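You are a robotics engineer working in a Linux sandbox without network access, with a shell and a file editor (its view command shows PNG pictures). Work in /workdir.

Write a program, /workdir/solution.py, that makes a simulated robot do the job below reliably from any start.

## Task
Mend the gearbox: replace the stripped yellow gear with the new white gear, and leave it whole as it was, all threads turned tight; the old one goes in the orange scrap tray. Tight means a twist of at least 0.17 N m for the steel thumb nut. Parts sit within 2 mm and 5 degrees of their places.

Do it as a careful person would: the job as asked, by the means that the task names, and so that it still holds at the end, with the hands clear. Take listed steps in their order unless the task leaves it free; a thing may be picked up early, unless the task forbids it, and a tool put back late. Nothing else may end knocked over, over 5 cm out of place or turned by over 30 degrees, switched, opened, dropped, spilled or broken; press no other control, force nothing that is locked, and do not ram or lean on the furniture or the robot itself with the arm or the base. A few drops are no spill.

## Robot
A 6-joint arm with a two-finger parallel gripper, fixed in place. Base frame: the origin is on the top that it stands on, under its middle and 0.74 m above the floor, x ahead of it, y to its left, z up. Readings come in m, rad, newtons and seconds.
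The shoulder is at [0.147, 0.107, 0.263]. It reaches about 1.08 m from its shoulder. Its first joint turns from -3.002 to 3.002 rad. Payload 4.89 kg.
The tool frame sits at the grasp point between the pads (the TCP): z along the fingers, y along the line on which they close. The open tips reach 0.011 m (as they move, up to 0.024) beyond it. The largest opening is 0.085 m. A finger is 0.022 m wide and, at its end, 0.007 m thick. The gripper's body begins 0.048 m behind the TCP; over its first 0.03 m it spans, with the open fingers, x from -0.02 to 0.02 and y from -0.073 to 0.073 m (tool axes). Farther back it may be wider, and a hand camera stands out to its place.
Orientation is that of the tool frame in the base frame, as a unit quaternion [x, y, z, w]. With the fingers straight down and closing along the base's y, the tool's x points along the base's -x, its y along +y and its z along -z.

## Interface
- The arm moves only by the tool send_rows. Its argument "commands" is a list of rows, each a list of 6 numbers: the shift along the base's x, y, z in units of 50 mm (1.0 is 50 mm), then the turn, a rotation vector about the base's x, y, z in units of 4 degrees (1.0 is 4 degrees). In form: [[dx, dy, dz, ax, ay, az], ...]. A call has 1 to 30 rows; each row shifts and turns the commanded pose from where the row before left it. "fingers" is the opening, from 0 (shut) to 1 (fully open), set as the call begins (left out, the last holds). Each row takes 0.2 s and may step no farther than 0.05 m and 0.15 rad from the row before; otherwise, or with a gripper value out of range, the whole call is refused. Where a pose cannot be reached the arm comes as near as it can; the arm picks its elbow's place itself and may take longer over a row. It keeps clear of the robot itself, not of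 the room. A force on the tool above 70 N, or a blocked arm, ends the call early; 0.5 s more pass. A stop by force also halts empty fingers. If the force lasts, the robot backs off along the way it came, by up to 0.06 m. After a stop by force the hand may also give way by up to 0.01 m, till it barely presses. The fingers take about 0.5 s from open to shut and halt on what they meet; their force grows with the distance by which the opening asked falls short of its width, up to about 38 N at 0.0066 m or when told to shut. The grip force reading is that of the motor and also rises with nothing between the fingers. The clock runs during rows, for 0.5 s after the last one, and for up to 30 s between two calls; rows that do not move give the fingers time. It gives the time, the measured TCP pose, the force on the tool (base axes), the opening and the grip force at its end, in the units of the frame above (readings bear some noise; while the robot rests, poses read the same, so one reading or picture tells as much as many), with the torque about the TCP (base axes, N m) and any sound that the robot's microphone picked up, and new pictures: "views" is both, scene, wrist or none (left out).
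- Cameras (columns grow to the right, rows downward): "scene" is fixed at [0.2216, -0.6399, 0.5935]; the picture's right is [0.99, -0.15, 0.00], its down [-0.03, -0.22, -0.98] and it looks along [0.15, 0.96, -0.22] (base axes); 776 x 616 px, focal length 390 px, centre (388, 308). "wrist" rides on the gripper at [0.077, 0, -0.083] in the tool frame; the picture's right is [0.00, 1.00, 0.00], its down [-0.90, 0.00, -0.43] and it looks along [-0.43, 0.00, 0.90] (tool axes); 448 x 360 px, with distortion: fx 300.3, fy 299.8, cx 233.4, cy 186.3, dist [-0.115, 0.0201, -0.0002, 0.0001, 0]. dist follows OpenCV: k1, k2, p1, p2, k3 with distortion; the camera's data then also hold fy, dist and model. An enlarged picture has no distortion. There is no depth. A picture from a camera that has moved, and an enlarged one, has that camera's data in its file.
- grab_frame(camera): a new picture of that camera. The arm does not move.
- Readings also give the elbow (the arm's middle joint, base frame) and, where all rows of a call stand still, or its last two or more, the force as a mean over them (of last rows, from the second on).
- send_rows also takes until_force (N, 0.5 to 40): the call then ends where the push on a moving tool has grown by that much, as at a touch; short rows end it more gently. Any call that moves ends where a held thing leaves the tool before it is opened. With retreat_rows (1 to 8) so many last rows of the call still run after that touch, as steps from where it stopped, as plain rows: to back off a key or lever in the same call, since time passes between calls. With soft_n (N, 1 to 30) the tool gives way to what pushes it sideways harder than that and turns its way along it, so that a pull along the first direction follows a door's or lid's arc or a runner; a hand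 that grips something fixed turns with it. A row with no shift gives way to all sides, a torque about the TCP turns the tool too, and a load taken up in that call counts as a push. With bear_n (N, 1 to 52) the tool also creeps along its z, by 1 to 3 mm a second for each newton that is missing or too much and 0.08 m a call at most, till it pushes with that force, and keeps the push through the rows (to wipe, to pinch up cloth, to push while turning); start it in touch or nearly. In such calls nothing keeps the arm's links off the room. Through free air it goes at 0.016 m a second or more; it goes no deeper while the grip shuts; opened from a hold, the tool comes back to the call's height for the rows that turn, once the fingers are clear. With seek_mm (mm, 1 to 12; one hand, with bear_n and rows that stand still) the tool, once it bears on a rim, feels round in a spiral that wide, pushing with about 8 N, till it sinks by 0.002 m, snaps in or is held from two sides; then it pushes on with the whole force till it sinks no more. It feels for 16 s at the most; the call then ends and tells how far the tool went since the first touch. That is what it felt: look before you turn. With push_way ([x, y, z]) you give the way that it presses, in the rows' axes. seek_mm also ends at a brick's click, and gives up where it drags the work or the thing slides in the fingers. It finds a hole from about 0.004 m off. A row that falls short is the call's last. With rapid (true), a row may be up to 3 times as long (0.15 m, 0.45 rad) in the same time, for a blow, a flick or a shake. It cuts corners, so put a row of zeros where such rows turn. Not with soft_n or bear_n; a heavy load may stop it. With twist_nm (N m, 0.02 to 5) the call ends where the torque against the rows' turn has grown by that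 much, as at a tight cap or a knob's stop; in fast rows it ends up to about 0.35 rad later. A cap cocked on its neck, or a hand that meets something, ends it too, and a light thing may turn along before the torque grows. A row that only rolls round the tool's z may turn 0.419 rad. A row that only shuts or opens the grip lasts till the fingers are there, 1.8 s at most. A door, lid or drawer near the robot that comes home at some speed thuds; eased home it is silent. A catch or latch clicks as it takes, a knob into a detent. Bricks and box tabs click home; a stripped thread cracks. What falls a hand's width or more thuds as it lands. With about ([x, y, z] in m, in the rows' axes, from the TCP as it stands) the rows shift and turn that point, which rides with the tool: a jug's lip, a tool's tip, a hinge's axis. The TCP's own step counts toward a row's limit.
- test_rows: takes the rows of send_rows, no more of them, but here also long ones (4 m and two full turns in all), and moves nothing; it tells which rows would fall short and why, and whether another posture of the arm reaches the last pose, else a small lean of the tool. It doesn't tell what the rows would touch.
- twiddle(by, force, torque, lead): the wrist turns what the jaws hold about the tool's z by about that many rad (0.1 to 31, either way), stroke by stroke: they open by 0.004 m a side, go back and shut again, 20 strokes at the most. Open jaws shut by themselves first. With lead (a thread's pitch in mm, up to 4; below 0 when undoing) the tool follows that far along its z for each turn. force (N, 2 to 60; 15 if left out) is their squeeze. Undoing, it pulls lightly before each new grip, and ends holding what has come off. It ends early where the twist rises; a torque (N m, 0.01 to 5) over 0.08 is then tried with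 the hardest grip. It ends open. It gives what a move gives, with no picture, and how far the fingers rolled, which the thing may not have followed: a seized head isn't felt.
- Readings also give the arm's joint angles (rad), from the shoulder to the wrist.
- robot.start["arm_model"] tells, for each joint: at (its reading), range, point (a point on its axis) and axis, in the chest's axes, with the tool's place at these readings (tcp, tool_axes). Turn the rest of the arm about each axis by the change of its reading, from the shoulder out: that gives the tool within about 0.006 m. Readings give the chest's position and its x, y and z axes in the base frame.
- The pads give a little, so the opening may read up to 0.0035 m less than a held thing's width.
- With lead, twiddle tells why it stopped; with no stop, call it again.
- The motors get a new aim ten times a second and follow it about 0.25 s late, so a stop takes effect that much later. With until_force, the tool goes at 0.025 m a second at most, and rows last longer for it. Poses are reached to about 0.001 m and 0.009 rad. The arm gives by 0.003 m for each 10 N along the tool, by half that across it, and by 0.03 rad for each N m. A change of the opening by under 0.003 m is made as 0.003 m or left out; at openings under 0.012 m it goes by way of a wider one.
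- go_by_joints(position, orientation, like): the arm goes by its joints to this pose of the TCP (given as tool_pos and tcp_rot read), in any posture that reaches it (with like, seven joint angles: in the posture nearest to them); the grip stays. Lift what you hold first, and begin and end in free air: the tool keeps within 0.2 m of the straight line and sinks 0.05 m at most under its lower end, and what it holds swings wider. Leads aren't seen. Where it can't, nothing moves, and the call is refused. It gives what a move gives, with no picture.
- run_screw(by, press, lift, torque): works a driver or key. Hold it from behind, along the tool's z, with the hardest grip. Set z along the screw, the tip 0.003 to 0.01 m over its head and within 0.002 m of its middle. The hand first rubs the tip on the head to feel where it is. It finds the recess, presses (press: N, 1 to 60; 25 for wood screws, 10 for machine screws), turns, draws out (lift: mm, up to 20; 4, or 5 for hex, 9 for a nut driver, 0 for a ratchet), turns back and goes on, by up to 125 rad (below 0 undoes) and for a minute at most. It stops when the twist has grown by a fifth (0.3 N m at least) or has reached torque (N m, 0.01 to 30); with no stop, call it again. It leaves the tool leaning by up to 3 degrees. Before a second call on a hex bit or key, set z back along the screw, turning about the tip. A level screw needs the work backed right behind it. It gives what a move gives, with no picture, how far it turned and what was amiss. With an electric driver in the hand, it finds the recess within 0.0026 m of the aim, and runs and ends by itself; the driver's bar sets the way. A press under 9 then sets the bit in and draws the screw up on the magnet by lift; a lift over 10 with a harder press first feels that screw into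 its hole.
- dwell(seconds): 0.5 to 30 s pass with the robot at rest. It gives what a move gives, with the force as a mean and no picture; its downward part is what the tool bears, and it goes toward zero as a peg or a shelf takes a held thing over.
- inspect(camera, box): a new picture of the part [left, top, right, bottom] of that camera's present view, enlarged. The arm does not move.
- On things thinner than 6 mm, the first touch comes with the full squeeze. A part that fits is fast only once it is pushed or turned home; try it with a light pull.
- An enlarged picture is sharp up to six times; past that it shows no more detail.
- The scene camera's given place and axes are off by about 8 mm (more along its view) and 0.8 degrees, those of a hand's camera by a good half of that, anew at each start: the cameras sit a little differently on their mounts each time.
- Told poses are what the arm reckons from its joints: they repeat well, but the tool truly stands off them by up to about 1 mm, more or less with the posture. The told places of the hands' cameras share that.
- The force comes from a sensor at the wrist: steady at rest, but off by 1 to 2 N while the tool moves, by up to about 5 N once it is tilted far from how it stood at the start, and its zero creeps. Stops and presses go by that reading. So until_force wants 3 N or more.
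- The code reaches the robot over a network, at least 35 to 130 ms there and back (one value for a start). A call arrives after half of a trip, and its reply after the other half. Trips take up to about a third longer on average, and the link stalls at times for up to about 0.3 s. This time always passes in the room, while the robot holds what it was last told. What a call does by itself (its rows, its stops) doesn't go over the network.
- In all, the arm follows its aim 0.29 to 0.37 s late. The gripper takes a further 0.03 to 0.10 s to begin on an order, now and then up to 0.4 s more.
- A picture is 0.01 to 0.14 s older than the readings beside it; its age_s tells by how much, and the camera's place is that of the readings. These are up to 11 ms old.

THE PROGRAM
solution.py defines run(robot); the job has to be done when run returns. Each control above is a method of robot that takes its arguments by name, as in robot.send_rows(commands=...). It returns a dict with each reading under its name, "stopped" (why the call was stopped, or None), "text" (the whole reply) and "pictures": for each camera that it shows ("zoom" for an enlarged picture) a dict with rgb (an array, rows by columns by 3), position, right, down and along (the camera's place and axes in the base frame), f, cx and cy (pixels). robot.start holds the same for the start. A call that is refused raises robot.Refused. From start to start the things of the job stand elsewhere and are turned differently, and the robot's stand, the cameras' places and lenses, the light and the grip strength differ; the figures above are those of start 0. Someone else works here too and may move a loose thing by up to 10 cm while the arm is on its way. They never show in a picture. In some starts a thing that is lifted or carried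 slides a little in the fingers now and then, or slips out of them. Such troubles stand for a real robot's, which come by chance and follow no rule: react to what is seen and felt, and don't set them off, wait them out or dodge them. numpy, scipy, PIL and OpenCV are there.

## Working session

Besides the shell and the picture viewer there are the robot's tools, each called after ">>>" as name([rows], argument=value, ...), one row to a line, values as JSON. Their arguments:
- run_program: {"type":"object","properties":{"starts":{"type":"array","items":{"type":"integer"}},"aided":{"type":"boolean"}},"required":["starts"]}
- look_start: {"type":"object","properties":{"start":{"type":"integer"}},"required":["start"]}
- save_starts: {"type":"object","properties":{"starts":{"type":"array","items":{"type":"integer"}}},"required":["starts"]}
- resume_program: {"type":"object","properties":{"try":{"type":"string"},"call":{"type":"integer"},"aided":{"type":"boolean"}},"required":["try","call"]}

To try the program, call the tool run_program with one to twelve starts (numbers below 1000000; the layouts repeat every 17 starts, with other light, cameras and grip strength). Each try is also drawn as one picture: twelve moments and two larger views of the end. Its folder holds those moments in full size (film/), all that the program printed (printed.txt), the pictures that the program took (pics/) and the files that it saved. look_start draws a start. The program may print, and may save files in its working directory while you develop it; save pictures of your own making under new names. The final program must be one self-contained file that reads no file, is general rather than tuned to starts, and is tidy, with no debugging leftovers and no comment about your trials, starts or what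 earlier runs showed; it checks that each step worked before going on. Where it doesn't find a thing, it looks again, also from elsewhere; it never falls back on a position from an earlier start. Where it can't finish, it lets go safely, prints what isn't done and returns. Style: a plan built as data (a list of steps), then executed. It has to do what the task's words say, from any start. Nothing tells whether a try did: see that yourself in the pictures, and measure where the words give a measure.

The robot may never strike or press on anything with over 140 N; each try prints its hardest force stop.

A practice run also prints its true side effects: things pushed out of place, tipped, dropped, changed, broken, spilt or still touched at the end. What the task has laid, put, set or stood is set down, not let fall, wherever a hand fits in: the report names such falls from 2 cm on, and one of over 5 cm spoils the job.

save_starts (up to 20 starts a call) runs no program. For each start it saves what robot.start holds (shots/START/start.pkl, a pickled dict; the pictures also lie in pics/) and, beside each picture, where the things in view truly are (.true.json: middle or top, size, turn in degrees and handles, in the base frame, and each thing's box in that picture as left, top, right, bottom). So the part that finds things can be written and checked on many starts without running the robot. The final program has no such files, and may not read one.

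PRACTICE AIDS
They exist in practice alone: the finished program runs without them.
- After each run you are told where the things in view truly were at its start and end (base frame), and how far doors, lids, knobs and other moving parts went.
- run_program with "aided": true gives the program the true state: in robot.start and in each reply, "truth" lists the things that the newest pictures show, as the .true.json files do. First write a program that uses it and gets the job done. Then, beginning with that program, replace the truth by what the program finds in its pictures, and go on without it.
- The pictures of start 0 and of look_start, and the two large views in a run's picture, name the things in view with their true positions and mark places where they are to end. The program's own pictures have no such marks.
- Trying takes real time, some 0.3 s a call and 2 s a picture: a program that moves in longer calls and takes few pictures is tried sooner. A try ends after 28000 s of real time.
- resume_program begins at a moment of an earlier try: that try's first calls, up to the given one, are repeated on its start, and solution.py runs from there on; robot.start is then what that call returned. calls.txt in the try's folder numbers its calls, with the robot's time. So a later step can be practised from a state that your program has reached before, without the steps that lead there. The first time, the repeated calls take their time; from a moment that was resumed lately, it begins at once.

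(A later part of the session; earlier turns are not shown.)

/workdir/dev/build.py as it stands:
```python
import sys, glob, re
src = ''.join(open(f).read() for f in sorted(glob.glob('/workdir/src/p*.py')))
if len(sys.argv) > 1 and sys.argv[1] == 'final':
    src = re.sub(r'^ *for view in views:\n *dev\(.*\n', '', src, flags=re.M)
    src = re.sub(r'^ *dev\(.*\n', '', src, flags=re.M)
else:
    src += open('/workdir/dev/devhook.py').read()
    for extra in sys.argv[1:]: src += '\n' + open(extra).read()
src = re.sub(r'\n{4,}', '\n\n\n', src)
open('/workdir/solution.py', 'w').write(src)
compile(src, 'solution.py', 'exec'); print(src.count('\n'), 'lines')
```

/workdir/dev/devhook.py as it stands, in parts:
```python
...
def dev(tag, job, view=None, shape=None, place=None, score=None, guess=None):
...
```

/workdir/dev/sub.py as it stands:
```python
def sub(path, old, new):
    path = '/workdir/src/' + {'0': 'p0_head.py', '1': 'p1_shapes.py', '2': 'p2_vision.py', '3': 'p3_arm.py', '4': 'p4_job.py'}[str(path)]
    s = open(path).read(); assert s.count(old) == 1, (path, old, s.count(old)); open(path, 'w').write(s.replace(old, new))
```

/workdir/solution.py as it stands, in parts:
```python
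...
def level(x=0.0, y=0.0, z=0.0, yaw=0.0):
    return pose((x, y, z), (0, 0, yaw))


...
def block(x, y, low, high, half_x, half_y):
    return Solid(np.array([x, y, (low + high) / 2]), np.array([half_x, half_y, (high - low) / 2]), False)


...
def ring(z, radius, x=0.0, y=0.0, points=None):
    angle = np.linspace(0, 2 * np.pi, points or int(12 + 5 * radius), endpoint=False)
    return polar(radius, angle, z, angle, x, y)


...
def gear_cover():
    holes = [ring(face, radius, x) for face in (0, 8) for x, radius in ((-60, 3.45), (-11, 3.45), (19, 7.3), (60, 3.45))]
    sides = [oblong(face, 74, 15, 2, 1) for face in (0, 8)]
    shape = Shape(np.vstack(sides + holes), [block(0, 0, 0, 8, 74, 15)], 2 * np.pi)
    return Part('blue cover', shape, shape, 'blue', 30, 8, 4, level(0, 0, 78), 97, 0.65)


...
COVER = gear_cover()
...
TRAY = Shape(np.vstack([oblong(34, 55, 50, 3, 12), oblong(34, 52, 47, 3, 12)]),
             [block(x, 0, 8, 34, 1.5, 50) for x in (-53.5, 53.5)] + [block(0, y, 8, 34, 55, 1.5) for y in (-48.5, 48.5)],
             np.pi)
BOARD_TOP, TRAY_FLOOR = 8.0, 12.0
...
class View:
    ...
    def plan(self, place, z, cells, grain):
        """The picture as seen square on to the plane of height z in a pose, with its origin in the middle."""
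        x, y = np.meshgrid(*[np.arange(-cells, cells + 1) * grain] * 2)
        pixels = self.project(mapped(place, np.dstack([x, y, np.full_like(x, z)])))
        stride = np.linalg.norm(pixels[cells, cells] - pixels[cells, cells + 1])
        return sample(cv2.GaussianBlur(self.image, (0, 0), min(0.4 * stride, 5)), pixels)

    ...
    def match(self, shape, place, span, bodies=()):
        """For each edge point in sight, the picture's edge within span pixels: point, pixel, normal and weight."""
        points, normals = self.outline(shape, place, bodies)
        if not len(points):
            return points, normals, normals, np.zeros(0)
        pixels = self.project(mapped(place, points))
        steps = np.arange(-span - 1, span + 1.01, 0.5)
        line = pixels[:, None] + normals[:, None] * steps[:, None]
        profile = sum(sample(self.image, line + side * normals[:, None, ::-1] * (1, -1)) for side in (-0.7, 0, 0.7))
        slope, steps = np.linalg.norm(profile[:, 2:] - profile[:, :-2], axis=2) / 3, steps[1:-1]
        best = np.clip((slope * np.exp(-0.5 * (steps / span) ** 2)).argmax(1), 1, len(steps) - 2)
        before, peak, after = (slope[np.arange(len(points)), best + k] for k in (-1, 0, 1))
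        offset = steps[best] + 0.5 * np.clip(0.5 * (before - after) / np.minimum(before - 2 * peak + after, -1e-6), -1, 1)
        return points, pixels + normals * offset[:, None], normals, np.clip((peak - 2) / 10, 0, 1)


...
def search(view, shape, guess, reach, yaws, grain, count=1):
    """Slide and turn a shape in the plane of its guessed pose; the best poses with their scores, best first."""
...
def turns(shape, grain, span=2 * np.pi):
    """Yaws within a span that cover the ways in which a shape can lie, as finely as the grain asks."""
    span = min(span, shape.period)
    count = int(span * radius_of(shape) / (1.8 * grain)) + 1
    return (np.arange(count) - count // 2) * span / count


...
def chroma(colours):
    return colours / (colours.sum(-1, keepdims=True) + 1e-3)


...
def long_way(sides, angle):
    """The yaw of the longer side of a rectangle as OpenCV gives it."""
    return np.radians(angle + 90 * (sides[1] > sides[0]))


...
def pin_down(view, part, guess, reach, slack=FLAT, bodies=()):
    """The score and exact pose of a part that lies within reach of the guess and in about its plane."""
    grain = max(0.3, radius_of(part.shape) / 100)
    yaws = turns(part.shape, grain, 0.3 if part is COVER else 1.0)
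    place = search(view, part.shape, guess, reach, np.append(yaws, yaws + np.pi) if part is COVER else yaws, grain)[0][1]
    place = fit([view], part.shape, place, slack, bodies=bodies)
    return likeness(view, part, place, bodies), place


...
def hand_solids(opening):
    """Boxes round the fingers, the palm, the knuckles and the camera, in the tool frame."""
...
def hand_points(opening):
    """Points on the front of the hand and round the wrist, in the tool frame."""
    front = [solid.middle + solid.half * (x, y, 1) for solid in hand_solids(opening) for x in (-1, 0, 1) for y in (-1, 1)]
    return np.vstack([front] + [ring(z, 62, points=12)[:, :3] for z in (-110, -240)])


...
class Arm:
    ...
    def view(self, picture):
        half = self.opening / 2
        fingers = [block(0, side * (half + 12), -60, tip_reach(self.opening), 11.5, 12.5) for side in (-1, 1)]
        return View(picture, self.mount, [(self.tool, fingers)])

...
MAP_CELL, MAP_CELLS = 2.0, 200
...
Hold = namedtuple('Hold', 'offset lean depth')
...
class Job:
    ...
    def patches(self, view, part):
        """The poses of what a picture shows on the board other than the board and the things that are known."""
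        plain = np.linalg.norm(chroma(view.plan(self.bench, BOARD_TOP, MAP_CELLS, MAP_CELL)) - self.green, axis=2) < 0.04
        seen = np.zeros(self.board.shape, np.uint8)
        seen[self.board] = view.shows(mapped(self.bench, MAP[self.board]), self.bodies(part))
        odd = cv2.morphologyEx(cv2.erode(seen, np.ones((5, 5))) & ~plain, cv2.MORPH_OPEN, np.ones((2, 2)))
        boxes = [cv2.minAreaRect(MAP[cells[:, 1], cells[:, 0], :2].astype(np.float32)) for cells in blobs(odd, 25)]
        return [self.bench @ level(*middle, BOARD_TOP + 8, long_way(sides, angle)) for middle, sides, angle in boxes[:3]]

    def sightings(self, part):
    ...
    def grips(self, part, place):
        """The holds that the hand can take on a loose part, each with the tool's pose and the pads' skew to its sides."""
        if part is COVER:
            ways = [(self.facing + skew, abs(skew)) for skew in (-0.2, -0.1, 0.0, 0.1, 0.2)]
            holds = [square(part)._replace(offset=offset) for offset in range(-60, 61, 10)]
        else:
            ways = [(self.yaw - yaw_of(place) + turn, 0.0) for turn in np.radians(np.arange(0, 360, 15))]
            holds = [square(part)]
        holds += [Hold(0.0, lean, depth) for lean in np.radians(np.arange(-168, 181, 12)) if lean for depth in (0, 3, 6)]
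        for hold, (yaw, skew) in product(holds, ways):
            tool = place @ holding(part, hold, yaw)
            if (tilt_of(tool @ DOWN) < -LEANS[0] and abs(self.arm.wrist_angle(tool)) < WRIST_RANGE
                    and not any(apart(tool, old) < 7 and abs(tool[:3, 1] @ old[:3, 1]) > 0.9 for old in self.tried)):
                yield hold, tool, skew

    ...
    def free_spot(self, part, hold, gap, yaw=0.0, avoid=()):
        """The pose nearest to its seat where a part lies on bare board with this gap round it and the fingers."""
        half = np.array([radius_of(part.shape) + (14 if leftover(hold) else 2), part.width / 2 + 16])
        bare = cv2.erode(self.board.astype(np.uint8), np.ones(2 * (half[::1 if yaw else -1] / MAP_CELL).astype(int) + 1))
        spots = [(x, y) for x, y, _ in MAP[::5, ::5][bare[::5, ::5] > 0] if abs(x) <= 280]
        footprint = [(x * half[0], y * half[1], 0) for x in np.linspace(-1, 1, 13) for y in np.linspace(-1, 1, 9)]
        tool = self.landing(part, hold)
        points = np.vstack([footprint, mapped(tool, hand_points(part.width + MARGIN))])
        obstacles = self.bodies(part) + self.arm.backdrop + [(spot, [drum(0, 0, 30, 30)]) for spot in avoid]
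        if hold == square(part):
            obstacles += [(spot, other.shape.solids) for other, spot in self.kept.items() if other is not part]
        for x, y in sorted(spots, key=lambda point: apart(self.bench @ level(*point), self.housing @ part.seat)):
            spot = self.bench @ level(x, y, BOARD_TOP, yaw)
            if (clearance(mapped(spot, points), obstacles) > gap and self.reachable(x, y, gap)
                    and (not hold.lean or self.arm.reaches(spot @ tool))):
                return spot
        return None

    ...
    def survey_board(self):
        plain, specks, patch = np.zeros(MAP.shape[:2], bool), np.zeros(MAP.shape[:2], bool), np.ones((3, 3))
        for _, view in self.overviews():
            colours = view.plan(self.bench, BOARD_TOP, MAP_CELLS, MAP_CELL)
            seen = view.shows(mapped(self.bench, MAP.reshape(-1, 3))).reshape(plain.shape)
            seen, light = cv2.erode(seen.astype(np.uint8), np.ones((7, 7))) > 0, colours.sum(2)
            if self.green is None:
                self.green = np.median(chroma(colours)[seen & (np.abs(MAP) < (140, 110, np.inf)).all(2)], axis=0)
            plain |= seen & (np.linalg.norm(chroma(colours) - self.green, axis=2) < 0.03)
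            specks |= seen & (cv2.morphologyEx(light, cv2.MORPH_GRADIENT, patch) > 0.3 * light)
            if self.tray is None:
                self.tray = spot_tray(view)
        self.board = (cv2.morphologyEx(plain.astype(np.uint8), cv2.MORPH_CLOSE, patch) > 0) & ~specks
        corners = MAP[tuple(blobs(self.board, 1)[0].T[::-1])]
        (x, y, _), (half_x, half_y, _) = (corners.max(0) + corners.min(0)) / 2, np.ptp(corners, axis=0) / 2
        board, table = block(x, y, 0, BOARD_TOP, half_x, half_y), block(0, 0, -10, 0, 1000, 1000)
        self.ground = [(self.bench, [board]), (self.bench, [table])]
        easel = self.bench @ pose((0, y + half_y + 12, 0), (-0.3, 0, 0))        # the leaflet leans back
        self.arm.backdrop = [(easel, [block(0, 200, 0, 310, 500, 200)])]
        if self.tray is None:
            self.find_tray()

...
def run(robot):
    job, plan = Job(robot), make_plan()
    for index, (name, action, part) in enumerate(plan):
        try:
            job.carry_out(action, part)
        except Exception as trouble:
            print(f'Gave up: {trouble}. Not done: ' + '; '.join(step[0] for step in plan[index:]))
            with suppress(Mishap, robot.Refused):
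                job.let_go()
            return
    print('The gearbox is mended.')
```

```bash
cd /workdir && PYTHONPATH=dev python - <<'EOF'
from sub import sub
sub(1,"""    holes = [ring(face, radius, x) for face in (0, 8) for x, radius in ((-60, 3.45), (-11, 3.45), (19, 7.3), (60, 3.45))]
""","""    bores = ((-60, 3.45), (-11, 3.45), (19, 7.3), (60, 3.45))
    holes = [ring(face, radius, x) for face in (0, 8) for x, radius in bores]
""")
sub(1,"""             [block(x, 0, 8, 34, 1.5, 50) for x in (-53.5, 53.5)] + [block(0, y, 8, 34, 55, 1.5) for y in (-48.5, 48.5)],
             np.pi)""","""             [block(x, 0, 8, 34, 1.5, 50) for x in (-53.5, 53.5)]
             + [block(0, y, 8, 34, 55, 1.5) for y in (-48.5, 48.5)], np.pi)""")
sub(2,"""        offset = steps[best] + 0.5 * np.clip(0.5 * (before - after) / np.minimum(before - 2 * peak + after, -1e-6), -1, 1)
""","""        curve = np.minimum(before - 2 * peak + after, -1e-6)
        offset = steps[best] + 0.5 * np.clip(0.5 * (before - after) / curve, -1, 1)
""")
sub(2,"""    yaws = turns(part.shape, grain, 0.3 if part is COVER else 1.0)
    place = search(view, part.shape, guess, reach, np.append(yaws, yaws + np.pi) if part is COVER else yaws, grain)[0][1]
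""","""    yaws = turns(part.shape, grain, 0.3 if part is COVER else 1.0)
    if part is COVER:
        yaws = np.append(yaws, yaws + np.pi)
    place = search(view, part.shape, guess, reach, yaws, grain)[0][1]
""")
sub(3,"""    front = [solid.middle + solid.half * (x, y, 1) for solid in hand_solids(opening) for x in (-1, 0, 1) for y in (-1, 1)]
""","""    corners = list(product((-1, 0, 1), (-1, 1), (1,)))
    front = [solid.middle + solid.half * corner for solid in hand_solids(opening) for corner in corners]
""")
sub(4,"""        plain = np.linalg.norm(chroma(view.plan(self.bench, BOARD_TOP, MAP_CELLS, MAP_CELL)) - self.green, axis=2) < 0.04
""","""        colours = view.plan(self.bench, BOARD_TOP, MAP_CELLS, MAP_CELL)
        plain = np.linalg.norm(chroma(colours) - self.green, axis=2) < 0.04
""")
sub(4,"""        return [self.bench @ level(*middle, BOARD_TOP + 8, long_way(sides, angle)) for middle, sides, angle in boxes[:3]]
""","""        return [self.bench @ level(*middle, BOARD_TOP + 8, long_way(*extent)) for middle, *extent in boxes[:3]]
""")
sub(4,'''"""The holds that the hand can take on a loose part, each with the tool's pose and the pads' skew to its sides."""''','''"""The holds that the hand can take on a loose part, each with the tool's pose and the pads' skew."""''')
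sub(4,"""        holds += [Hold(0.0, lean, depth) for lean in np.radians(np.arange(-168, 181, 12)) if lean for depth in (0, 3, 6)]
""","""        holds += [Hold(0.0, lean, depth) for lean in np.radians(range(-168, 181, 12)) if lean for depth in (0, 3, 6)]
""")
sub(4,"""        bare = cv2.erode(self.board.astype(np.uint8), np.ones(2 * (half[::1 if yaw else -1] / MAP_CELL).astype(int) + 1))
""","""        cells = (half[::1 if yaw else -1] / MAP_CELL).astype(int)
        bare = cv2.erode(self.board.astype(np.uint8), np.ones(2 * cells + 1))
""")
sub(4,"""    for index, (name, action, part) in enumerate(plan):
        try:
            dev('step ' + name, job)
""","""    for index, (_, action, part) in enumerate(plan):
        try:
            dev('step ' + plan[index][0], job)
""")
EOF
python dev/build.py final && awk 'length>120{print FILENAME": "FNR": "length}' solution.py; grep -n "dev(\|pickle\|open(" solution.py; tail -48 solution.py; cp -r src src_030
```

```text
1482 lines

    def let_go(self):
        """Put down whatever is in the hand, if need be where it is, and draw back."""
        arm = self.arm
        with suppress(Mishap, Stuck):
            self.recover(None)
        if arm.held:
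            with suppress(Mishap):
                arm.feel(lifted(arm.aim, -arm.aim[2, 3]), 2, 5)
        arm.set_fingers(arm.opening + 10)
        arm.rise(260)

    def carry_out(self, action, part):
        for attempt in range(ATTEMPTS):
            try:
                if attempt:
                    self.recover(part)
                return action(self) if part is None else action(self, part)
            except Mishap as mishap:
                print(f'{mishap}; trying again')
        raise Stuck('it kept going wrong')


def make_plan():
    """The steps in their order: what each is called, what does it, and the part that it is about."""
    plan = [('find the gearbox', Job.find_gearbox, None),
            ('measure the wrist camera on it', Job.learn_camera, None),
            ('map the board and find the scrap tray', Job.survey_board, None),
            (f'find the {WHITE.name}', Job.look_for, WHITE),
            ('choose where to lay the parts', Job.plan_spots, None)]
    plan += [(f'take the {part.name} off', Job.remove, part) for part in reversed(STACK)]
    plan += [(f'put the {YELLOW.name} in the scrap tray', Job.scrap, YELLOW),
             ('see that it lies there', Job.check_scrap, YELLOW)]
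    plan += [(f'put the {part.name} on', Job.install, part) for part in (WHITE, *STACK)]
    return plan + [('draw the hand back', Job.withdraw, None)]


def run(robot):
    job, plan = Job(robot), make_plan()
    for index, (_, action, part) in enumerate(plan):
        try:
            job.carry_out(action, part)
        except Exception as trouble:
            print(f'Gave up: {trouble}. Not done: ' + '; '.join(step[0] for step in plan[index:]))
            with suppress(Mishap, robot.Refused):
                job.let_go()
            return
    print('The gearbox is mended.')
```

>>> run_program(starts=[401,402,403,404,405,406,407,408,409,410,411,412])

```text
start 401: the program ran to its end; ended at 1702 s after 636 calls; force stops 0; side effects: none; picture: runs/030_start401/film.png
truly, at the start (base frame, m): new white gear middle [0.082, -0.68, 0.017], turned 102.0 degrees; black gear middle [0.095, -0.514, 0.059], turned -90.0 degrees; aluminium gear middle [0.095, -0.484, 0.068], turned -90.0 degrees; steel output gear middle [0.095, -0.514, 0.082], turned -90.0 degrees; blue gear cover middle [0.095, -0.495, 0.082], turned -90.0 degrees; red output disc middle [0.095, -0.514, 0.092], turned -90.0 degrees; steel thumb nut middle [0.095, -0.435, 0.093], turned -90.0 degrees; steel thumb nut middle [0.095, -0.555, 0.093], turned -90.0 degrees; stripped yellow gear middle [0.095, -0.484, 0.05], turned -90.0 degrees; gear scrap top [0.165, -0.255, 0.012], turned -90.0 degrees; gearbox housing middle [0.095, -0.495, 0.053], turned -90.0 degrees; gearbox leaflet middle [0.366, -0.435, 0.133], turned -85.0 degrees; green work board middle [0.075, -0.495, 0.009], turned -90.0 degrees; orange scrap tray middle [0.165, -0.255, 0.021], turned -90.0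 degrees; folded teal t-shirt middle [0.316, -0.937, 0.031], turned -89.0 degrees; folded teal t-shirt middle [0.319, -0.933, 0.01], turned -91.0 degrees
truly, at the end (base frame, m): new white gear middle [0.096, -0.481, 0.05], turned 105.0 degrees; black gear middle [0.096, -0.511, 0.059], turned -90.0 degrees; aluminium gear middle [0.096, -0.481, 0.068], turned -90.0 degrees; steel output gear middle [0.096, -0.511, 0.082], turned -92.0 degrees; blue gear cover middle [0.096, -0.492, 0.082], turned -90.0 degrees; red output disc middle [0.096, -0.511, 0.092], turned -90.0 degrees; steel thumb nut middle [0.096, -0.432, 0.093], turned 88.0 degrees; steel thumb nut middle [0.096, -0.552, 0.093], turned 163.0 degrees; gearbox housing middle [0.096, -0.492, 0.053], turned -90.0 degrees; green work board middle [0.075, -0.495, 0.009], turned -90.0 degrees; gearbox leaflet middle [0.366, -0.435, 0.133], turned -85.0 degrees
the first thumb nut slipped out of the fingers; trying again
the first thumb nut has to be laid straight first; trying again
the first thumb nut has to be laid straight first; trying again
The gearbox is mended.

start 402: the program ran to its end; ended at 1486 s after 516 calls; force stops 0; side effects: none; picture: runs/030_start402/film.png
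truly, at the start (base frame, m): new white gear middle [0.778, 0.126, 0.017], turned -113.0 degrees; black gear middle [0.564, 0.095, 0.059], turned 0.0 degrees; aluminium gear middle [0.534, 0.095, 0.068], turned 0.0 degrees; steel output gear middle [0.564, 0.095, 0.082], turned 0.0 degrees; blue gear cover middle [0.545, 0.095, 0.082], turned 0.0 degrees; red output disc middle [0.564, 0.095, 0.092], turned 0.0 degrees; steel thumb nut middle [0.485, 0.095, 0.093], turned 0.0 degrees; steel thumb nut middle [0.605, 0.095, 0.093], turned 0.0 degrees; stripped yellow gear middle [0.534, 0.095, 0.05], turned 0.0 degrees; gear scrap top [0.305, 0.165, 0.012], turned 0.0 degrees; gearbox housing middle [0.545, 0.095, 0.053], turned 0.0 degrees; green work board middle [0.545, 0.075, 0.009], turned 0.0 degrees; orange scrap tray middle [0.305, 0.165, 0.021], turned 0.0 degrees; gearbox leaflet middle [0.52, 0.375, 0.133], turned 6.0 degrees
truly, at the end (base frame, m): new white gear middle [0.532, 0.095, 0.05], turned -142.0 degrees; black gear middle [0.562, 0.095, 0.059], turned 1.0 degrees; aluminium gear middle [0.532, 0.095, 0.068], turned 0.0 degrees; steel output gear middle [0.563, 0.095, 0.081], turned 1.0 degrees; blue gear cover middle [0.543, 0.096, 0.082], turned 0.0 degrees; red output disc middle [0.563, 0.096, 0.091], turned 1.0 degrees; steel thumb nut middle [0.484, 0.095, 0.093], turned -106.0 degrees; steel thumb nut middle [0.604, 0.095, 0.093], turned -105.0 degrees; stripped yellow gear middle [0.305, 0.166, 0.021], turned 0.0 degrees; gear scrap top [0.305, 0.165, 0.012], turned 0.0 degrees; gearbox housing middle [0.544, 0.095, 0.053], turned 0.0 degrees; green work board middle [0.545, 0.075, 0.009], turned 0.0 degrees; gearbox leaflet middle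 [0.52, 0.375, 0.133], turned 6.0 degrees; orange scrap tray middle [0.305, 0.165, 0.021], turned 0.0 degrees
the fingers met something on their way down; trying again
the blue cover has to be laid straight first; trying again
The gearbox is mended.

start 403: the program ran to its end; ended at 1540 s after 514 calls; force stops 0; side effects: none; picture: runs/030_start403/film.png
truly, at the start (base frame, m): new white gear middle [0.796, 0.06, 0.017], turned -25.0 degrees; black gear middle [0.564, 0.095, 0.059], turned 0.0 degrees; aluminium gear middle [0.534, 0.095, 0.068], turned 0.0 degrees; steel output gear middle [0.564, 0.095, 0.082], turned 0.0 degrees; blue gear cover middle [0.545, 0.095, 0.082], turned 0.0 degrees; red output disc middle [0.564, 0.095, 0.092], turned 0.0 degrees; steel thumb nut middle [0.485, 0.095, 0.093], turned 0.0 degrees; steel thumb nut middle [0.605, 0.095, 0.093], turned 0.0 degrees; stripped yellow gear middle [0.534, 0.095, 0.05], turned 0.0 degrees; gear scrap top [0.305, 0.165, 0.012], turned 0.0 degrees; green work board middle [0.545, 0.075, 0.009], turned 0.0 degrees; gearbox housing middle [0.545, 0.095, 0.053], turned 0.0 degrees
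truly, at the end (base frame, m): new white gear middle [0.533, 0.096, 0.05], turned -22.0 degrees; black gear middle [0.562, 0.096, 0.059], turned 0.0 degrees; aluminium gear middle [0.533, 0.096, 0.068], turned 0.0 degrees; steel output gear middle [0.563, 0.096, 0.082], turned -9.0 degrees; blue gear cover middle [0.544, 0.096, 0.082], turned 0.0 degrees; red output disc middle [0.563, 0.096, 0.092], turned 0.0 degrees; steel thumb nut middle [0.484, 0.096, 0.093], turned -108.0 degrees; steel thumb nut middle [0.604, 0.095, 0.093], turned -111.0 degrees; stripped yellow gear middle [0.304, 0.164, 0.021], turned 0.0 degrees; gear scrap top [0.305, 0.165, 0.012], turned 0.0 degrees; gearbox housing middle [0.544, 0.096, 0.053], turned 0.0 degrees; green work board middle [0.545, 0.075, 0.009], turned 0.0 degrees; orange scrap tray middle [0.305, 0.165, 0.021], turned 0.0 degrees; gearbox leaflet middle [0.451, 0.415, 0.133], turned -2.0 degrees
the first thumb nut slipped out of the fingers; trying again
the fingers missed the second thumb nut; trying again
The gearbox is mended.

start 404: the program ran to its end; ended at 1507 s after 496 calls; force stops 0; side effects: none; picture: runs/030_start404/film.png
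truly, at the start (base frame, m): new white gear middle [0.799, 0.123, 0.017], turned -9.0 degrees; black gear middle [0.564, 0.095, 0.059], turned 0.0 degrees; aluminium gear middle [0.534, 0.095, 0.068], turned 0.0 degrees; steel output gear middle [0.564, 0.095, 0.082], turned 0.0 degrees; blue gear cover middle [0.545, 0.095, 0.082], turned 0.0 degrees; red output disc middle [0.564, 0.095, 0.092], turned 0.0 degrees; steel thumb nut middle [0.485, 0.095, 0.093], turned 0.0 degrees; steel thumb nut middle [0.605, 0.095, 0.093], turned 0.0 degrees; stripped yellow gear middle [0.534, 0.095, 0.05], turned 0.0 degrees; gear scrap top [0.305, 0.165, 0.012], turned 0.0 degrees; gearbox housing middle [0.545, 0.095, 0.053], turned 0.0 degrees; green work board middle [0.545, 0.075, 0.009], turned 0.0 degrees
truly, at the end (base frame, m): new white gear middle [0.533, 0.095, 0.05], turned -7.0 degrees; black gear middle [0.563, 0.095, 0.059], turned 0.0 degrees; aluminium gear middle [0.533, 0.095, 0.068], turned 0.0 degrees; steel output gear middle [0.563, 0.095, 0.081], turned 1.0 degrees; blue gear cover middle [0.544, 0.095, 0.082], turned 0.0 degrees; red output disc middle [0.563, 0.095, 0.091], turned 0.0 degrees; steel thumb nut middle [0.484, 0.095, 0.093], turned -107.0 degrees; steel thumb nut middle [0.604, 0.095, 0.093], turned -106.0 degrees; stripped yellow gear middle [0.304, 0.164, 0.021], turned 0.0 degrees; gear scrap top [0.305, 0.165, 0.012], turned 0.0 degrees; gearbox housing middle [0.544, 0.095, 0.053], turned 0.0 degrees; green work board middle [0.545, 0.075, 0.009], turned 0.0 degrees; gearbox leaflet middle [0.543, 0.37, 0.133], turned 2.0 degrees; orange scrap tray middle [0.305, 0.165, 0.021], turned 0.0 degrees
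the steel gear slipped out of the fingers; trying again
the first thumb nut slipped out of the fingers; trying again
The gearbox is mended.

start 405: the program ran to its end; ended at 1499 s after 465 calls; force stops 0; side effects: none; picture: runs/030_start405/film.png
truly, at the start (base frame, m): new white gear middle [0.791, 0.112, 0.017], turned 73.0 degrees; black gear middle [0.564, 0.095, 0.059], turned 0.0 degrees; aluminium gear middle [0.534, 0.095, 0.068], turned 0.0 degrees; steel output gear middle [0.564, 0.095, 0.082], turned 0.0 degrees; blue gear cover middle [0.545, 0.095, 0.082], turned 0.0 degrees; red output disc middle [0.564, 0.095, 0.092], turned 0.0 degrees; steel thumb nut middle [0.485, 0.095, 0.093], turned 0.0 degrees; steel thumb nut middle [0.605, 0.095, 0.093], turned 0.0 degrees; stripped yellow gear middle [0.534, 0.095, 0.05], turned 0.0 degrees; gear scrap top [0.305, 0.165, 0.012], turned 0.0 degrees; gearbox leaflet middle [0.531, 0.404, 0.133], turned -7.0 degrees; gearbox housing middle [0.545, 0.095, 0.053], turned 0.0 degrees; green work board middle [0.545, 0.075, 0.009], turned 0.0 degrees; orange scrap tray middle [0.305, 0.165, 0.021], turned 0.0 degrees
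truly, at the end (base frame, m): new white gear middle [0.533, 0.095, 0.05], turned 75.0 degrees; black gear middle [0.563, 0.095, 0.059], turned 0.0 degrees; aluminium gear middle [0.533, 0.095, 0.068], turned 0.0 degrees; steel output gear middle [0.563, 0.095, 0.081], turned 0.0 degrees; blue gear cover middle [0.544, 0.095, 0.082], turned 0.0 degrees; red output disc middle [0.563, 0.095, 0.091], turned -1.0 degrees; steel thumb nut middle [0.484, 0.096, 0.093], turned -108.0 degrees; steel thumb nut middle [0.604, 0.095, 0.093], turned -107.0 degrees; stripped yellow gear middle [0.305, 0.165, 0.021], turned 0.0 degrees; gear scrap top [0.305, 0.165, 0.012], turned 0.0 degrees; gearbox housing middle [0.544, 0.095, 0.053], turned 0.0 degrees; green work board middle [0.545, 0.075, 0.009], turned 0.0 degrees; gearbox leaflet middle [0.531, 0.404, 0.133], turned -7.0 degrees; orange scrap tray middle [0.305, 0.165, 0.021], turned 0.0 degrees
The gearbox is mended.

start 406: the program ran to its end; ended at 1520 s after 500 calls; force stops 1, the hardest at 70 N; side effects: none; picture: runs/030_start406/film.png
truly, at the start (base frame, m): new white gear middle [0.687, 0.042, 0.017], turned 51.0 degrees; black gear middle [0.564, 0.095, 0.059], turned 0.0 degrees; aluminium gear middle [0.534, 0.095, 0.068], turned 0.0 degrees; steel output gear middle [0.564, 0.095, 0.082], turned 0.0 degrees; blue gear cover middle [0.545, 0.095, 0.082], turned 0.0 degrees; red output disc middle [0.564, 0.095, 0.092], turned 0.0 degrees; steel thumb nut middle [0.485, 0.095, 0.093], turned 0.0 degrees; steel thumb nut middle [0.605, 0.095, 0.093], turned 0.0 degrees; stripped yellow gear middle [0.534, 0.095, 0.05], turned 0.0 degrees; gear scrap top [0.305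, 0.165, 0.012], turned 0.0 degrees; gearbox housing middle [0.545, 0.095, 0.053], turned 0.0 degrees; green work board middle [0.545, 0.075, 0.009], turned 0.0 degrees; orange scrap tray middle [0.305, 0.165, 0.021], turned 0.0 degrees; gearbox leaflet middle [0.486, 0.403, 0.133], turned 9.0 degrees
truly, at the end (base frame, m): new white gear middle [0.532, 0.095, 0.05], turned 52.0 degrees; black gear middle [0.562, 0.095, 0.059], turned 0.0 degrees; aluminium gear middle [0.532, 0.096, 0.068], turned 0.0 degrees; steel output gear middle [0.562, 0.095, 0.081], turned 0.0 degrees; blue gear cover middle [0.543, 0.095, 0.082], turned 0.0 degrees; red output disc middle [0.562, 0.096, 0.091], turned 0.0 degrees; steel thumb nut middle [0.483, 0.096, 0.093], turned -105.0 degrees; steel thumb nut middle [0.603, 0.095, 0.093], turned -104.0 degrees; stripped yellow gear middle [0.304, 0.164, 0.021], turned 0.0 degrees; gear scrap top [0.305, 0.165, 0.012], turned 0.0 degrees; gearbox housing middle [0.543, 0.095, 0.053], turned 0.0 degrees; green work board middle [0.545, 0.075, 0.009], turned 0.0 degrees; gearbox leaflet middle [0.486, 0.403, 0.133], turned 9.0 degrees; orange scrap tray middle [0.305, 0.165, 0.021], turned 0.0 degrees
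the aluminium gear did not go on; trying again
The gearbox is mended.

start 407: the program ran to its end; ended at 1503 s after 487 calls; force stops 0; side effects: none; picture: runs/030_start407/film.png
truly, at the start (base frame, m): new white gear middle [0.721, 0.069, 0.017], turned 139.0 degrees; black gear middle [0.564, 0.095, 0.059], turned 0.0 degrees; aluminium gear middle [0.534, 0.095, 0.068], turned 0.0 degrees; steel output gear middle [0.564, 0.095, 0.082], turned 0.0 degrees; blue gear cover middle [0.545, 0.095, 0.082], turned 0.0 degrees; red output disc middle [0.564, 0.095, 0.092], turned 0.0 degrees; steel thumb nut middle [0.485, 0.095, 0.093], turned 0.0 degrees; steel thumb nut middle [0.605, 0.095, 0.093], turned 0.0 degrees; stripped yellow gear middle [0.534, 0.095, 0.05], turned 0.0 degrees; gear scrap top [0.305, 0.165, 0.012], turned 0.0 degrees; gearbox leaflet middle [0.532, 0.392, 0.133], turned 6.0 degrees; orange scrap tray middle [0.305, 0.165, 0.021], turned 0.0 degrees; teal t-shirt middle [0.071, 0.305, 0.039], its own corners (two of the hem, then the upper outer ends) [[0.152, 0.3, 0.006], [0.076, 0.282, 0.005], [0.055, 0.403, 0.005], [0.132, 0.232, 0.007]], the middle of its top edge [-0.021, 0.358, 0.006], 17% lying open; white basket middle [0.08, 0.315, 0.04], turned 90.0 degrees
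truly, at the end (base frame, m): new white gear middle [0.533, 0.098, 0.05], turned 136.0 degrees; black gear middle [0.563, 0.098, 0.059], turned 1.0 degrees; aluminium gear middle [0.533, 0.098, 0.068], turned 1.0 degrees; steel output gear middle [0.563, 0.098, 0.081], turned 1.0 degrees; blue gear cover middle [0.544, 0.098, 0.082], turned 0.0 degrees; red output disc middle [0.563, 0.098, 0.091], turned 0.0 degrees; steel thumb nut middle [0.484, 0.098, 0.093], turned -106.0 degrees; steel thumb nut middle [0.604, 0.098, 0.093], turned -105.0 degrees; stripped yellow gear middle [0.305, 0.165, 0.021], turned -1.0 degrees; gear scrap top [0.305, 0.165, 0.012], turned 0.0 degrees; gearbox housing middle [0.544, 0.098, 0.053], turned 0.0 degrees; green work board middle [0.545, 0.075, 0.009], turned 0.0 degrees; gearbox leaflet middle [0.532, 0.392, 0.133], turned 6.0 degrees; orange scrap tray middle [0.305, 0.165, 0.021], turned 0.0 degrees
the aluminium gear slipped out of the fingers; trying again
the yellow gear slipped out of the fingers; trying again
The gearbox is mended.

start 408: the program ran to its end; ended at 1434 s after 466 calls; force stops 0; side effects: none; picture: runs/030_start408/film.png
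truly, at the start (base frame, m): new white gear middle [0.695, 0.044, 0.017], turned 160.0 degrees; black gear middle [0.564, 0.095, 0.059], turned 0.0 degrees; aluminium gear middle [0.534, 0.095, 0.068], turned 0.0 degrees; steel output gear middle [0.564, 0.095, 0.082], turned 0.0 degrees; blue gear cover middle [0.545, 0.095, 0.082], turned 0.0 degrees; red output disc middle [0.564, 0.095, 0.092], turned 0.0 degrees; steel thumb nut middle [0.485, 0.095, 0.093], turned 0.0 degrees; steel thumb nut middle [0.605, 0.095, 0.093], turned 0.0 degrees; stripped yellow gear middle [0.534, 0.095, 0.05], turned 0.0 degrees; gear scrap top [0.305, 0.165, 0.012], turned 0.0 degrees; green work board middle [0.545, 0.075, 0.009], turned 0.0 degrees; gearbox housing middle [0.545, 0.095, 0.053], turned 0.0 degrees
truly, at the end (base frame, m): new white gear middle [0.533, 0.094, 0.05], turned 160.0 degrees; black gear middle [0.563, 0.094, 0.059], turned 1.0 degrees; aluminium gear middle [0.533, 0.094, 0.068], turned 2.0 degrees; steel output gear middle [0.563, 0.094, 0.081], turned 2.0 degrees; blue gear cover middle [0.544, 0.094, 0.082], turned 1.0 degrees; red output disc middle [0.563, 0.095, 0.091], turned 1.0 degrees; steel thumb nut middle [0.484, 0.093, 0.093], turned -105.0 degrees; steel thumb nut middle [0.604, 0.095, 0.093], turned -104.0 degrees; stripped yellow gear middle [0.305, 0.163, 0.021], turned 0.0 degrees; gear scrap top [0.305, 0.165, 0.012], turned 0.0 degrees; gearbox housing middle [0.544, 0.094, 0.053], turned 1.0 degrees; green work board middle [0.545, 0.075, 0.009], turned 0.0 degrees; gearbox leaflet middle [0.536, 0.359, 0.133], turned 0.0 degrees; orange scrap tray middle [0.305, 0.165, 0.021], turned 0.0 degrees
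The gearbox is mended.

start 409: the program ran to its end; ended at 1522 s after 601 calls; force stops 0; side effects: none; picture: runs/030_start409/film.png
truly, at the start (base frame, m): new white gear middle [0.842, 0.092, 0.017], turned -145.0 degrees; black gear middle [0.564, 0.095, 0.059], turned 0.0 degrees; aluminium gear middle [0.534, 0.095, 0.068], turned 0.0 degrees; steel output gear middle [0.564, 0.095, 0.082], turned 0.0 degrees; blue gear cover middle [0.545, 0.095, 0.082], turned 0.0 degrees; red output disc middle [0.564, 0.095, 0.092], turned 0.0 degrees; steel thumb nut middle [0.485, 0.095, 0.093], turned 0.0 degrees; steel thumb nut middle [0.605, 0.095, 0.093], turned 0.0 degrees; stripped yellow gear middle [0.534, 0.095, 0.05], turned 0.0 degrees; gear scrap top [0.305, 0.165, 0.012], turned 0.0 degrees; gearbox housing middle [0.545, 0.095, 0.053], turned 0.0 degrees; green work board middle [0.545, 0.075, 0.009], turned 0.0 degrees
truly, at the end (base frame, m): new white gear middle [0.532, 0.096, 0.05], turned -142.0 degrees; black gear middle [0.562, 0.096, 0.059], turned 0.0 degrees; aluminium gear middle [0.532, 0.096, 0.068], turned 34.0 degrees; steel output gear middle [0.562, 0.096, 0.082], turned 0.0 degrees; blue gear cover middle [0.543, 0.095, 0.082], turned 0.0 degrees; red output disc middle [0.562, 0.095, 0.092], turned 0.0 degrees; steel thumb nut middle [0.483, 0.096, 0.093], turned -105.0 degrees; steel thumb nut middle [0.603, 0.096, 0.093], turned -104.0 degrees; stripped yellow gear middle [0.306, 0.165, 0.021], turned 1.0 degrees; gear scrap top [0.305, 0.165, 0.012], turned 0.0 degrees; gearbox housing middle [0.543, 0.096, 0.053], turned 0.0 degrees; green work board middle [0.545, 0.075, 0.009], turned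 0.0 degrees; gearbox leaflet middle [0.494, 0.389, 0.133], turned -4.0 degrees; orange scrap tray middle [0.305, 0.165, 0.021], turned 0.0 degrees
the fingers missed the aluminium gear; trying again
the aluminium gear has to be laid straight first; trying again
The gearbox is mended.

start 410: the program ran to its end; ended at 1518 s after 508 calls; force stops 0; side effects: none; picture: runs/030_start410/film.png
truly, at the start (base frame, m): new white gear middle [0.695, 0.059, 0.017], turned -111.0 degrees; black gear middle [0.564, 0.095, 0.059], turned 0.0 degrees; aluminium gear middle [0.534, 0.095, 0.068], turned 0.0 degrees; steel output gear middle [0.564, 0.095, 0.082], turned 0.0 degrees; blue gear cover middle [0.545, 0.095, 0.082], turned 0.0 degrees; red output disc middle [0.564, 0.095, 0.092], turned 0.0 degrees; steel thumb nut middle [0.485, 0.095, 0.093], turned 0.0 degrees; steel thumb nut middle [0.605, 0.095, 0.093], turned 0.0 degrees; stripped yellow gear middle [0.534, 0.095, 0.05], turned 0.0 degrees; gear scrap top [0.305, 0.165, 0.012], turned 0.0 degrees; gearbox leaflet middle [0.446, 0.372, 0.133], turned -3.0 degrees; orange scrap tray middle [0.305, 0.165, 0.021], turned 0.0 degrees; gearbox housing middle [0.545, 0.095, 0.053], turned 0.0 degrees; green work board middle [0.545, 0.075, 0.009], turned 0.0 degrees
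truly, at the end (base frame, m): new white gear middle [0.532, 0.095, 0.05], turned -105.0 degrees; black gear middle [0.563, 0.095, 0.059], turned 1.0 degrees; aluminium gear middle [0.533, 0.095, 0.068], turned 0.0 degrees; steel output gear middle [0.563, 0.095, 0.082], turned 0.0 degrees; blue gear cover middle [0.543, 0.095, 0.082], turned 0.0 degrees; red output disc middle [0.563, 0.095, 0.092], turned 0.0 degrees; steel thumb nut middle [0.484, 0.095, 0.093], turned -105.0 degrees; steel thumb nut middle [0.604, 0.095, 0.093], turned -104.0 degrees; stripped yellow gear middle [0.304, 0.164, 0.021], turned 0.0 degrees; gear scrap top [0.305, 0.165, 0.012], turned 0.0 degrees; gearbox housing middle [0.544, 0.095, 0.053], turned 0.0 degrees; green work board middle [0.545, 0.075, 0.009], turned 0.0 degrees; gearbox leaflet middle [0.446, 0.372, 0.133], turned -3.0 degrees; orange scrap tray middle [0.305, 0.165, 0.021], turned 0.0 degrees
the fingers missed the white gear; trying again
the second thumb nut did not go on; trying again
The gearbox is mended.

start 411: the program ran to its end; ended at 1492 s after 489 calls; force stops 0; side effects: none; picture: runs/030_start411/film.png
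truly, at the start (base frame, m): new white gear middle [0.84, 0.1, 0.017], turned 24.0 degrees; black gear middle [0.564, 0.095, 0.059], turned 0.0 degrees; aluminium gear middle [0.534, 0.095, 0.068], turned 0.0 degrees; steel output gear middle [0.564, 0.095, 0.082], turned 0.0 degrees; blue gear cover middle [0.545, 0.095, 0.082], turned 0.0 degrees; red output disc middle [0.564, 0.095, 0.092], turned 0.0 degrees; steel thumb nut middle [0.485, 0.095, 0.093], turned 0.0 degrees; steel thumb nut middle [0.605, 0.095, 0.093], turned 0.0 degrees; stripped yellow gear middle [0.534, 0.095, 0.05], turned 0.0 degrees; gear scrap top [0.305, 0.165, 0.012], turned 0.0 degrees; gearbox leaflet middle [0.509, 0.409, 0.133], turned 3.0 degrees; gearbox housing middle [0.545, 0.095, 0.053], turned 0.0 degrees; green work board middle [0.545, 0.075, 0.009], turned 0.0 degrees; orange scrap tray middle [0.305, 0.165, 0.021], turned 0.0 degrees
truly, at the end (base frame, m): new white gear middle [0.532, 0.096, 0.05], turned 22.0 degrees; black gear middle [0.562, 0.096, 0.059], turned 0.0 degrees; aluminium gear middle [0.532, 0.096, 0.068], turned 0.0 degrees; steel output gear middle [0.562, 0.096, 0.082], turned 0.0 degrees; blue gear cover middle [0.543, 0.096, 0.082], turned -1.0 degrees; red output disc middle [0.562, 0.096, 0.092], turned -1.0 degrees; steel thumb nut middle [0.483, 0.097, 0.093], turned -106.0 degrees; steel thumb nut middle [0.603, 0.096, 0.093], turned -106.0 degrees; stripped yellow gear middle [0.305, 0.166, 0.021], turned 1.0 degrees; gear scrap top [0.305, 0.165, 0.012], turned 0.0 degrees; gearbox housing middle [0.543, 0.096, 0.053], turned -1.0 degrees; green work board middle [0.545, 0.075, 0.009], turned 0.0 degrees; gearbox leaflet middle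 [0.509, 0.409, 0.133], turned 3.0 degrees; orange scrap tray middle [0.305, 0.165, 0.021], turned 0.0 degrees
the fingers missed the white gear; trying again
The gearbox is mended.

start 412: the program ran to its end; ended at 1680 s after 542 calls; force stops 0; side effects: none; picture: runs/030_start412/film.png
truly, at the start (base frame, m): new white gear middle [0.864, 0.122, 0.015], turned 55.0 degrees; black gear middle [0.564, 0.095, 0.059], turned 0.0 degrees; aluminium gear middle [0.534, 0.095, 0.068], turned 0.0 degrees; steel output gear middle [0.564, 0.095, 0.082], turned 0.0 degrees; blue gear cover middle [0.545, 0.095, 0.082], turned 0.0 degrees; red output disc middle [0.564, 0.095, 0.092], turned 0.0 degrees; steel thumb nut middle [0.485, 0.095, 0.093], turned 0.0 degrees; steel thumb nut middle [0.605, 0.095, 0.093], turned 0.0 degrees; stripped yellow gear middle [0.534, 0.095, 0.05], turned 0.0 degrees; gear scrap top [0.305, 0.165, 0.012], turned 0.0 degrees; gearbox housing middle [0.545, 0.095, 0.053], turned 0.0 degrees; green work board middle [0.545, 0.075, 0.009], turned 0.0 degrees; orange scrap tray middle [0.305, 0.165, 0.021], turned 0.0 degrees
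truly, at the end (base frame, m): new white gear middle [0.532, 0.095, 0.05], turned 67.0 degrees; black gear middle [0.562, 0.095, 0.059], turned 0.0 degrees; aluminium gear middle [0.533, 0.095, 0.068], turned 0.0 degrees; steel output gear middle [0.562, 0.095, 0.081], turned 0.0 degrees; blue gear cover middle [0.544, 0.095, 0.082], turned 0.0 degrees; red output disc middle [0.562, 0.095, 0.092], turned 0.0 degrees; steel thumb nut middle [0.483, 0.095, 0.093], turned -105.0 degrees; steel thumb nut middle [0.603, 0.095, 0.093], turned -105.0 degrees; stripped yellow gear middle [0.305, 0.164, 0.021], turned 0.0 degrees; gear scrap top [0.305, 0.165, 0.012], turned 0.0 degrees; gearbox housing middle [0.543, 0.095, 0.053], turned 0.0 degrees; green work board middle [0.545, 0.075, 0.009], turned 0.0 degrees; gearbox leaflet middle [0.62, 0.347, 0.133], turned 0.0 degrees; orange scrap tray middle [0.305, 0.165, 0.021], turned 0.0 degrees
The gearbox is mended.
```

```bash
cd /workdir && cp solution.py final_030.py && ls runs/030_start406 && cat runs/030_start406/printed.txt && python dev/build.py
```

```text
calls.txt
film
film.png
pics
printed.txt
solution.py
the aluminium gear did not go on; trying again
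The gearbox is mended.
1550 lines
```

>>> run_program(starts=[406], aided=true)

```text
start 406: the program ran to its end; ended at 1737 s after 594 calls; force stops 0; side effects: none; picture: runs/031_start406/film.png
truly, at the start (base frame, m): new white gear middle [0.687, 0.042, 0.017], turned 51.0 degrees; black gear middle [0.564, 0.095, 0.059], turned 0.0 degrees; aluminium gear middle [0.534, 0.095, 0.068], turned 0.0 degrees; steel output gear middle [0.564, 0.095, 0.082], turned 0.0 degrees; blue gear cover middle [0.545, 0.095, 0.082], turned 0.0 degrees; red output disc middle [0.564, 0.095, 0.092], turned 0.0 degrees; steel thumb nut middle [0.485, 0.095, 0.093], turned 0.0 degrees; steel thumb nut middle [0.605, 0.095, 0.093], turned 0.0 degrees; stripped yellow gear middle [0.534, 0.095, 0.05], turned 0.0 degrees; gear scrap top [0.305, 0.165, 0.012], turned 0.0 degrees; gearbox housing middle [0.545, 0.095, 0.053], turned 0.0 degrees; green work board middle [0.545, 0.075, 0.009], turned 0.0 degrees; orange scrap tray middle [0.305, 0.165, 0.021], turned 0.0 degrees; gearbox leaflet middle [0.486, 0.403, 0.133], turned 9.0 degrees
truly, at the end (base frame, m): new white gear middle [0.533, 0.095, 0.05], turned 52.0 degrees; black gear middle [0.563, 0.095, 0.059], turned 0.0 degrees; aluminium gear middle [0.533, 0.095, 0.068], turned 0.0 degrees; steel output gear middle [0.563, 0.095, 0.082], turned 0.0 degrees; blue gear cover middle [0.544, 0.094, 0.082], turned 0.0 degrees; red output disc middle [0.563, 0.095, 0.092], turned 0.0 degrees; steel thumb nut middle [0.484, 0.095, 0.093], turned -105.0 degrees; steel thumb nut middle [0.604, 0.095, 0.093], turned -116.0 degrees; stripped yellow gear middle [0.305, 0.165, 0.021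], turned -1.0 degrees; gear scrap top [0.305, 0.165, 0.012], turned 0.0 degrees; gearbox housing middle [0.544, 0.095, 0.053], turned 0.0 degrees; green work board middle [0.545, 0.075, 0.009], turned 0.0 degrees; gearbox leaflet middle [0.486, 0.403, 0.133], turned 9.0 degrees; orange scrap tray middle [0.305, 0.165, 0.021], turned 0.0 degrees
The gearbox is mended.
```

```bash
cd /workdir && awk '/step put the alu/,/step put the steel/' runs/031_start406/log.txt | sed -E 's/ lean \[[^]]*\]//' | cut -c1-210; cp final_030.py solution.py
```

```text
 817.5 step put the aluminium gear on
 823.2 examine aluminium gear #51 s=1.00 at [404.5 95.3 7.6] yaw -0.3 tilt 0.0
 823.2 grip [0. 0. 2.] opening 57 room 8.0 tcp [404.5 96.1 137.3] yaw 0.2 F [0.1 -0.1 0.1] M [-0.01 0.03 0.00] w 57.6 ff 0  
 837.7 gripped aluminium gear tcp [404.5 95.2 30.2] yaw 0.2 F [-0.5 -0.2 -0.2] M [-0.02 -0.03 0.01] w 43.2 ff 40  
 843.7 housing #52 s=0.72 at [545.0 95.8 -0.4] yaw 0.2 tilt 0.0
 845.7 in hand aluminium gear #53 s=0.84 at [534.8 95.8 112.7] yaw -0.4 tilt 0.3 rel [-0.93 0.22 23.07][0.1 0.4]
 854.8 push 0 -0.4 aluminium gear tcp [533.3 95.8 81.2] yaw 0.6 F [-0.9 0.3 1.1] M [-0.05 -0.08 0.01] w 43.2 ff 40 stopped in row 14: the force on the tool changed by as much as was ask 
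 859.5 housing #54 s=0.71 at [544.7 96.1 -0.4] yaw 0.1 tilt 0.0
 861.8 examine aluminium gear #55 s=0.92 at [533.7 95.5 58.6] yaw 0.0 tilt 0.0
 861.8 step put the steel gear on
```

```bash
cd /workdir && awk '$2>815 && $2<935' runs/030_start406/calls.txt | awk '{printf "%s:%s:%s  ", $1,$2,substr($4,1,4)} END{print ""}'; ls runs/030_start406/pics | wc -l; ls runs/030_start406/pics | sed -n '1,4p;100,140p' | tr '\n' ' '; cat runs/030_start406/pics/$(ls runs/030_start406/pics | grep json | sed -n 55p) | head -c 600
```

```text
274:815.2:test  275:817.5:send  276:817.6:insp  277:819.5:test  278:821.0:send  279:822.4:send  280:826.5:send  281:829.0:send  282:829.9:send  283:833.4:send  284:835.9:send  285:836.0:grab  286:837.9:send  287:838.0:insp  288:840.2:send  289:843.7:send  290:847.2:send  291:849.9:send  292:851.2:send  293:851.4:grab  294:853.2:send  295:853.3:insp  296:855.4:send  297:858.9:send  298:862.4:send  299:865.1:send  300:866.5:send  301:866.6:grab  302:868.5:send  303:868.6:insp  304:871.0:send  305:874.5:send  306:878.0:send  307:880.9:send  308:883.6:send  309:888.6:send  310:892.0:send  311:893.7:send  312:896.0:send  313:898.1:test  314:899.5:send  315:899.5:insp  316:901.8:test  317:903.5:send  318:904.8:send  319:908.9:send  320:911.5:send  321:913.2:send  322:916.7:send  323:919.2:send  324:919.3:grab  325:921.2:send  326:921.4:insp  327:923.3:send  328:926.6:send  329:930.0:send  330:931.7:send  331:933.4:send  332:934.7:send  333:934.8:grab  
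196
000_scene.json 000_scene.png 000_wrist.json 000_wrist.png 281_zoom.png 284_zoom.json 284_zoom.png 294_wrist.json 294_wrist.png 296_zoom.json 296_zoom.png 303_wrist.json 303_wrist.png 305_zoom.json 305_zoom.png 308_zoom.json 308_zoom.png 318_wrist.json 318_wrist.png 320_zoom.json 320_zoom.png 326_wrist.json 326_wrist.png 328_zoom.json 328_zoom.png 335_wrist.json 335_wrist.png 337_zoom.json 337_zoom.png 349_zoom.json 349_zoom.png 359_wrist.json 359_wrist.png 361_zoom.json 361_zoom.png 368_wrist.json 368_wrist.png 370_zoom.json 370_zoom.png 373_zoom.json 373_zoom.png 383_wrist.json 383_wrist.png 385_zoom.json 385_zoom.png {"position": [0.4876, 0.0954, 0.2203], "right": [0.0016, 1.0, 0.0041], "down": [0.9038, -0.0033, 0.428], "along": [0.4281, 0.003, -0.9038], "f": 1003.1, "cx": 245.7, "cy": 186.9, "age_s": 0.028}
```

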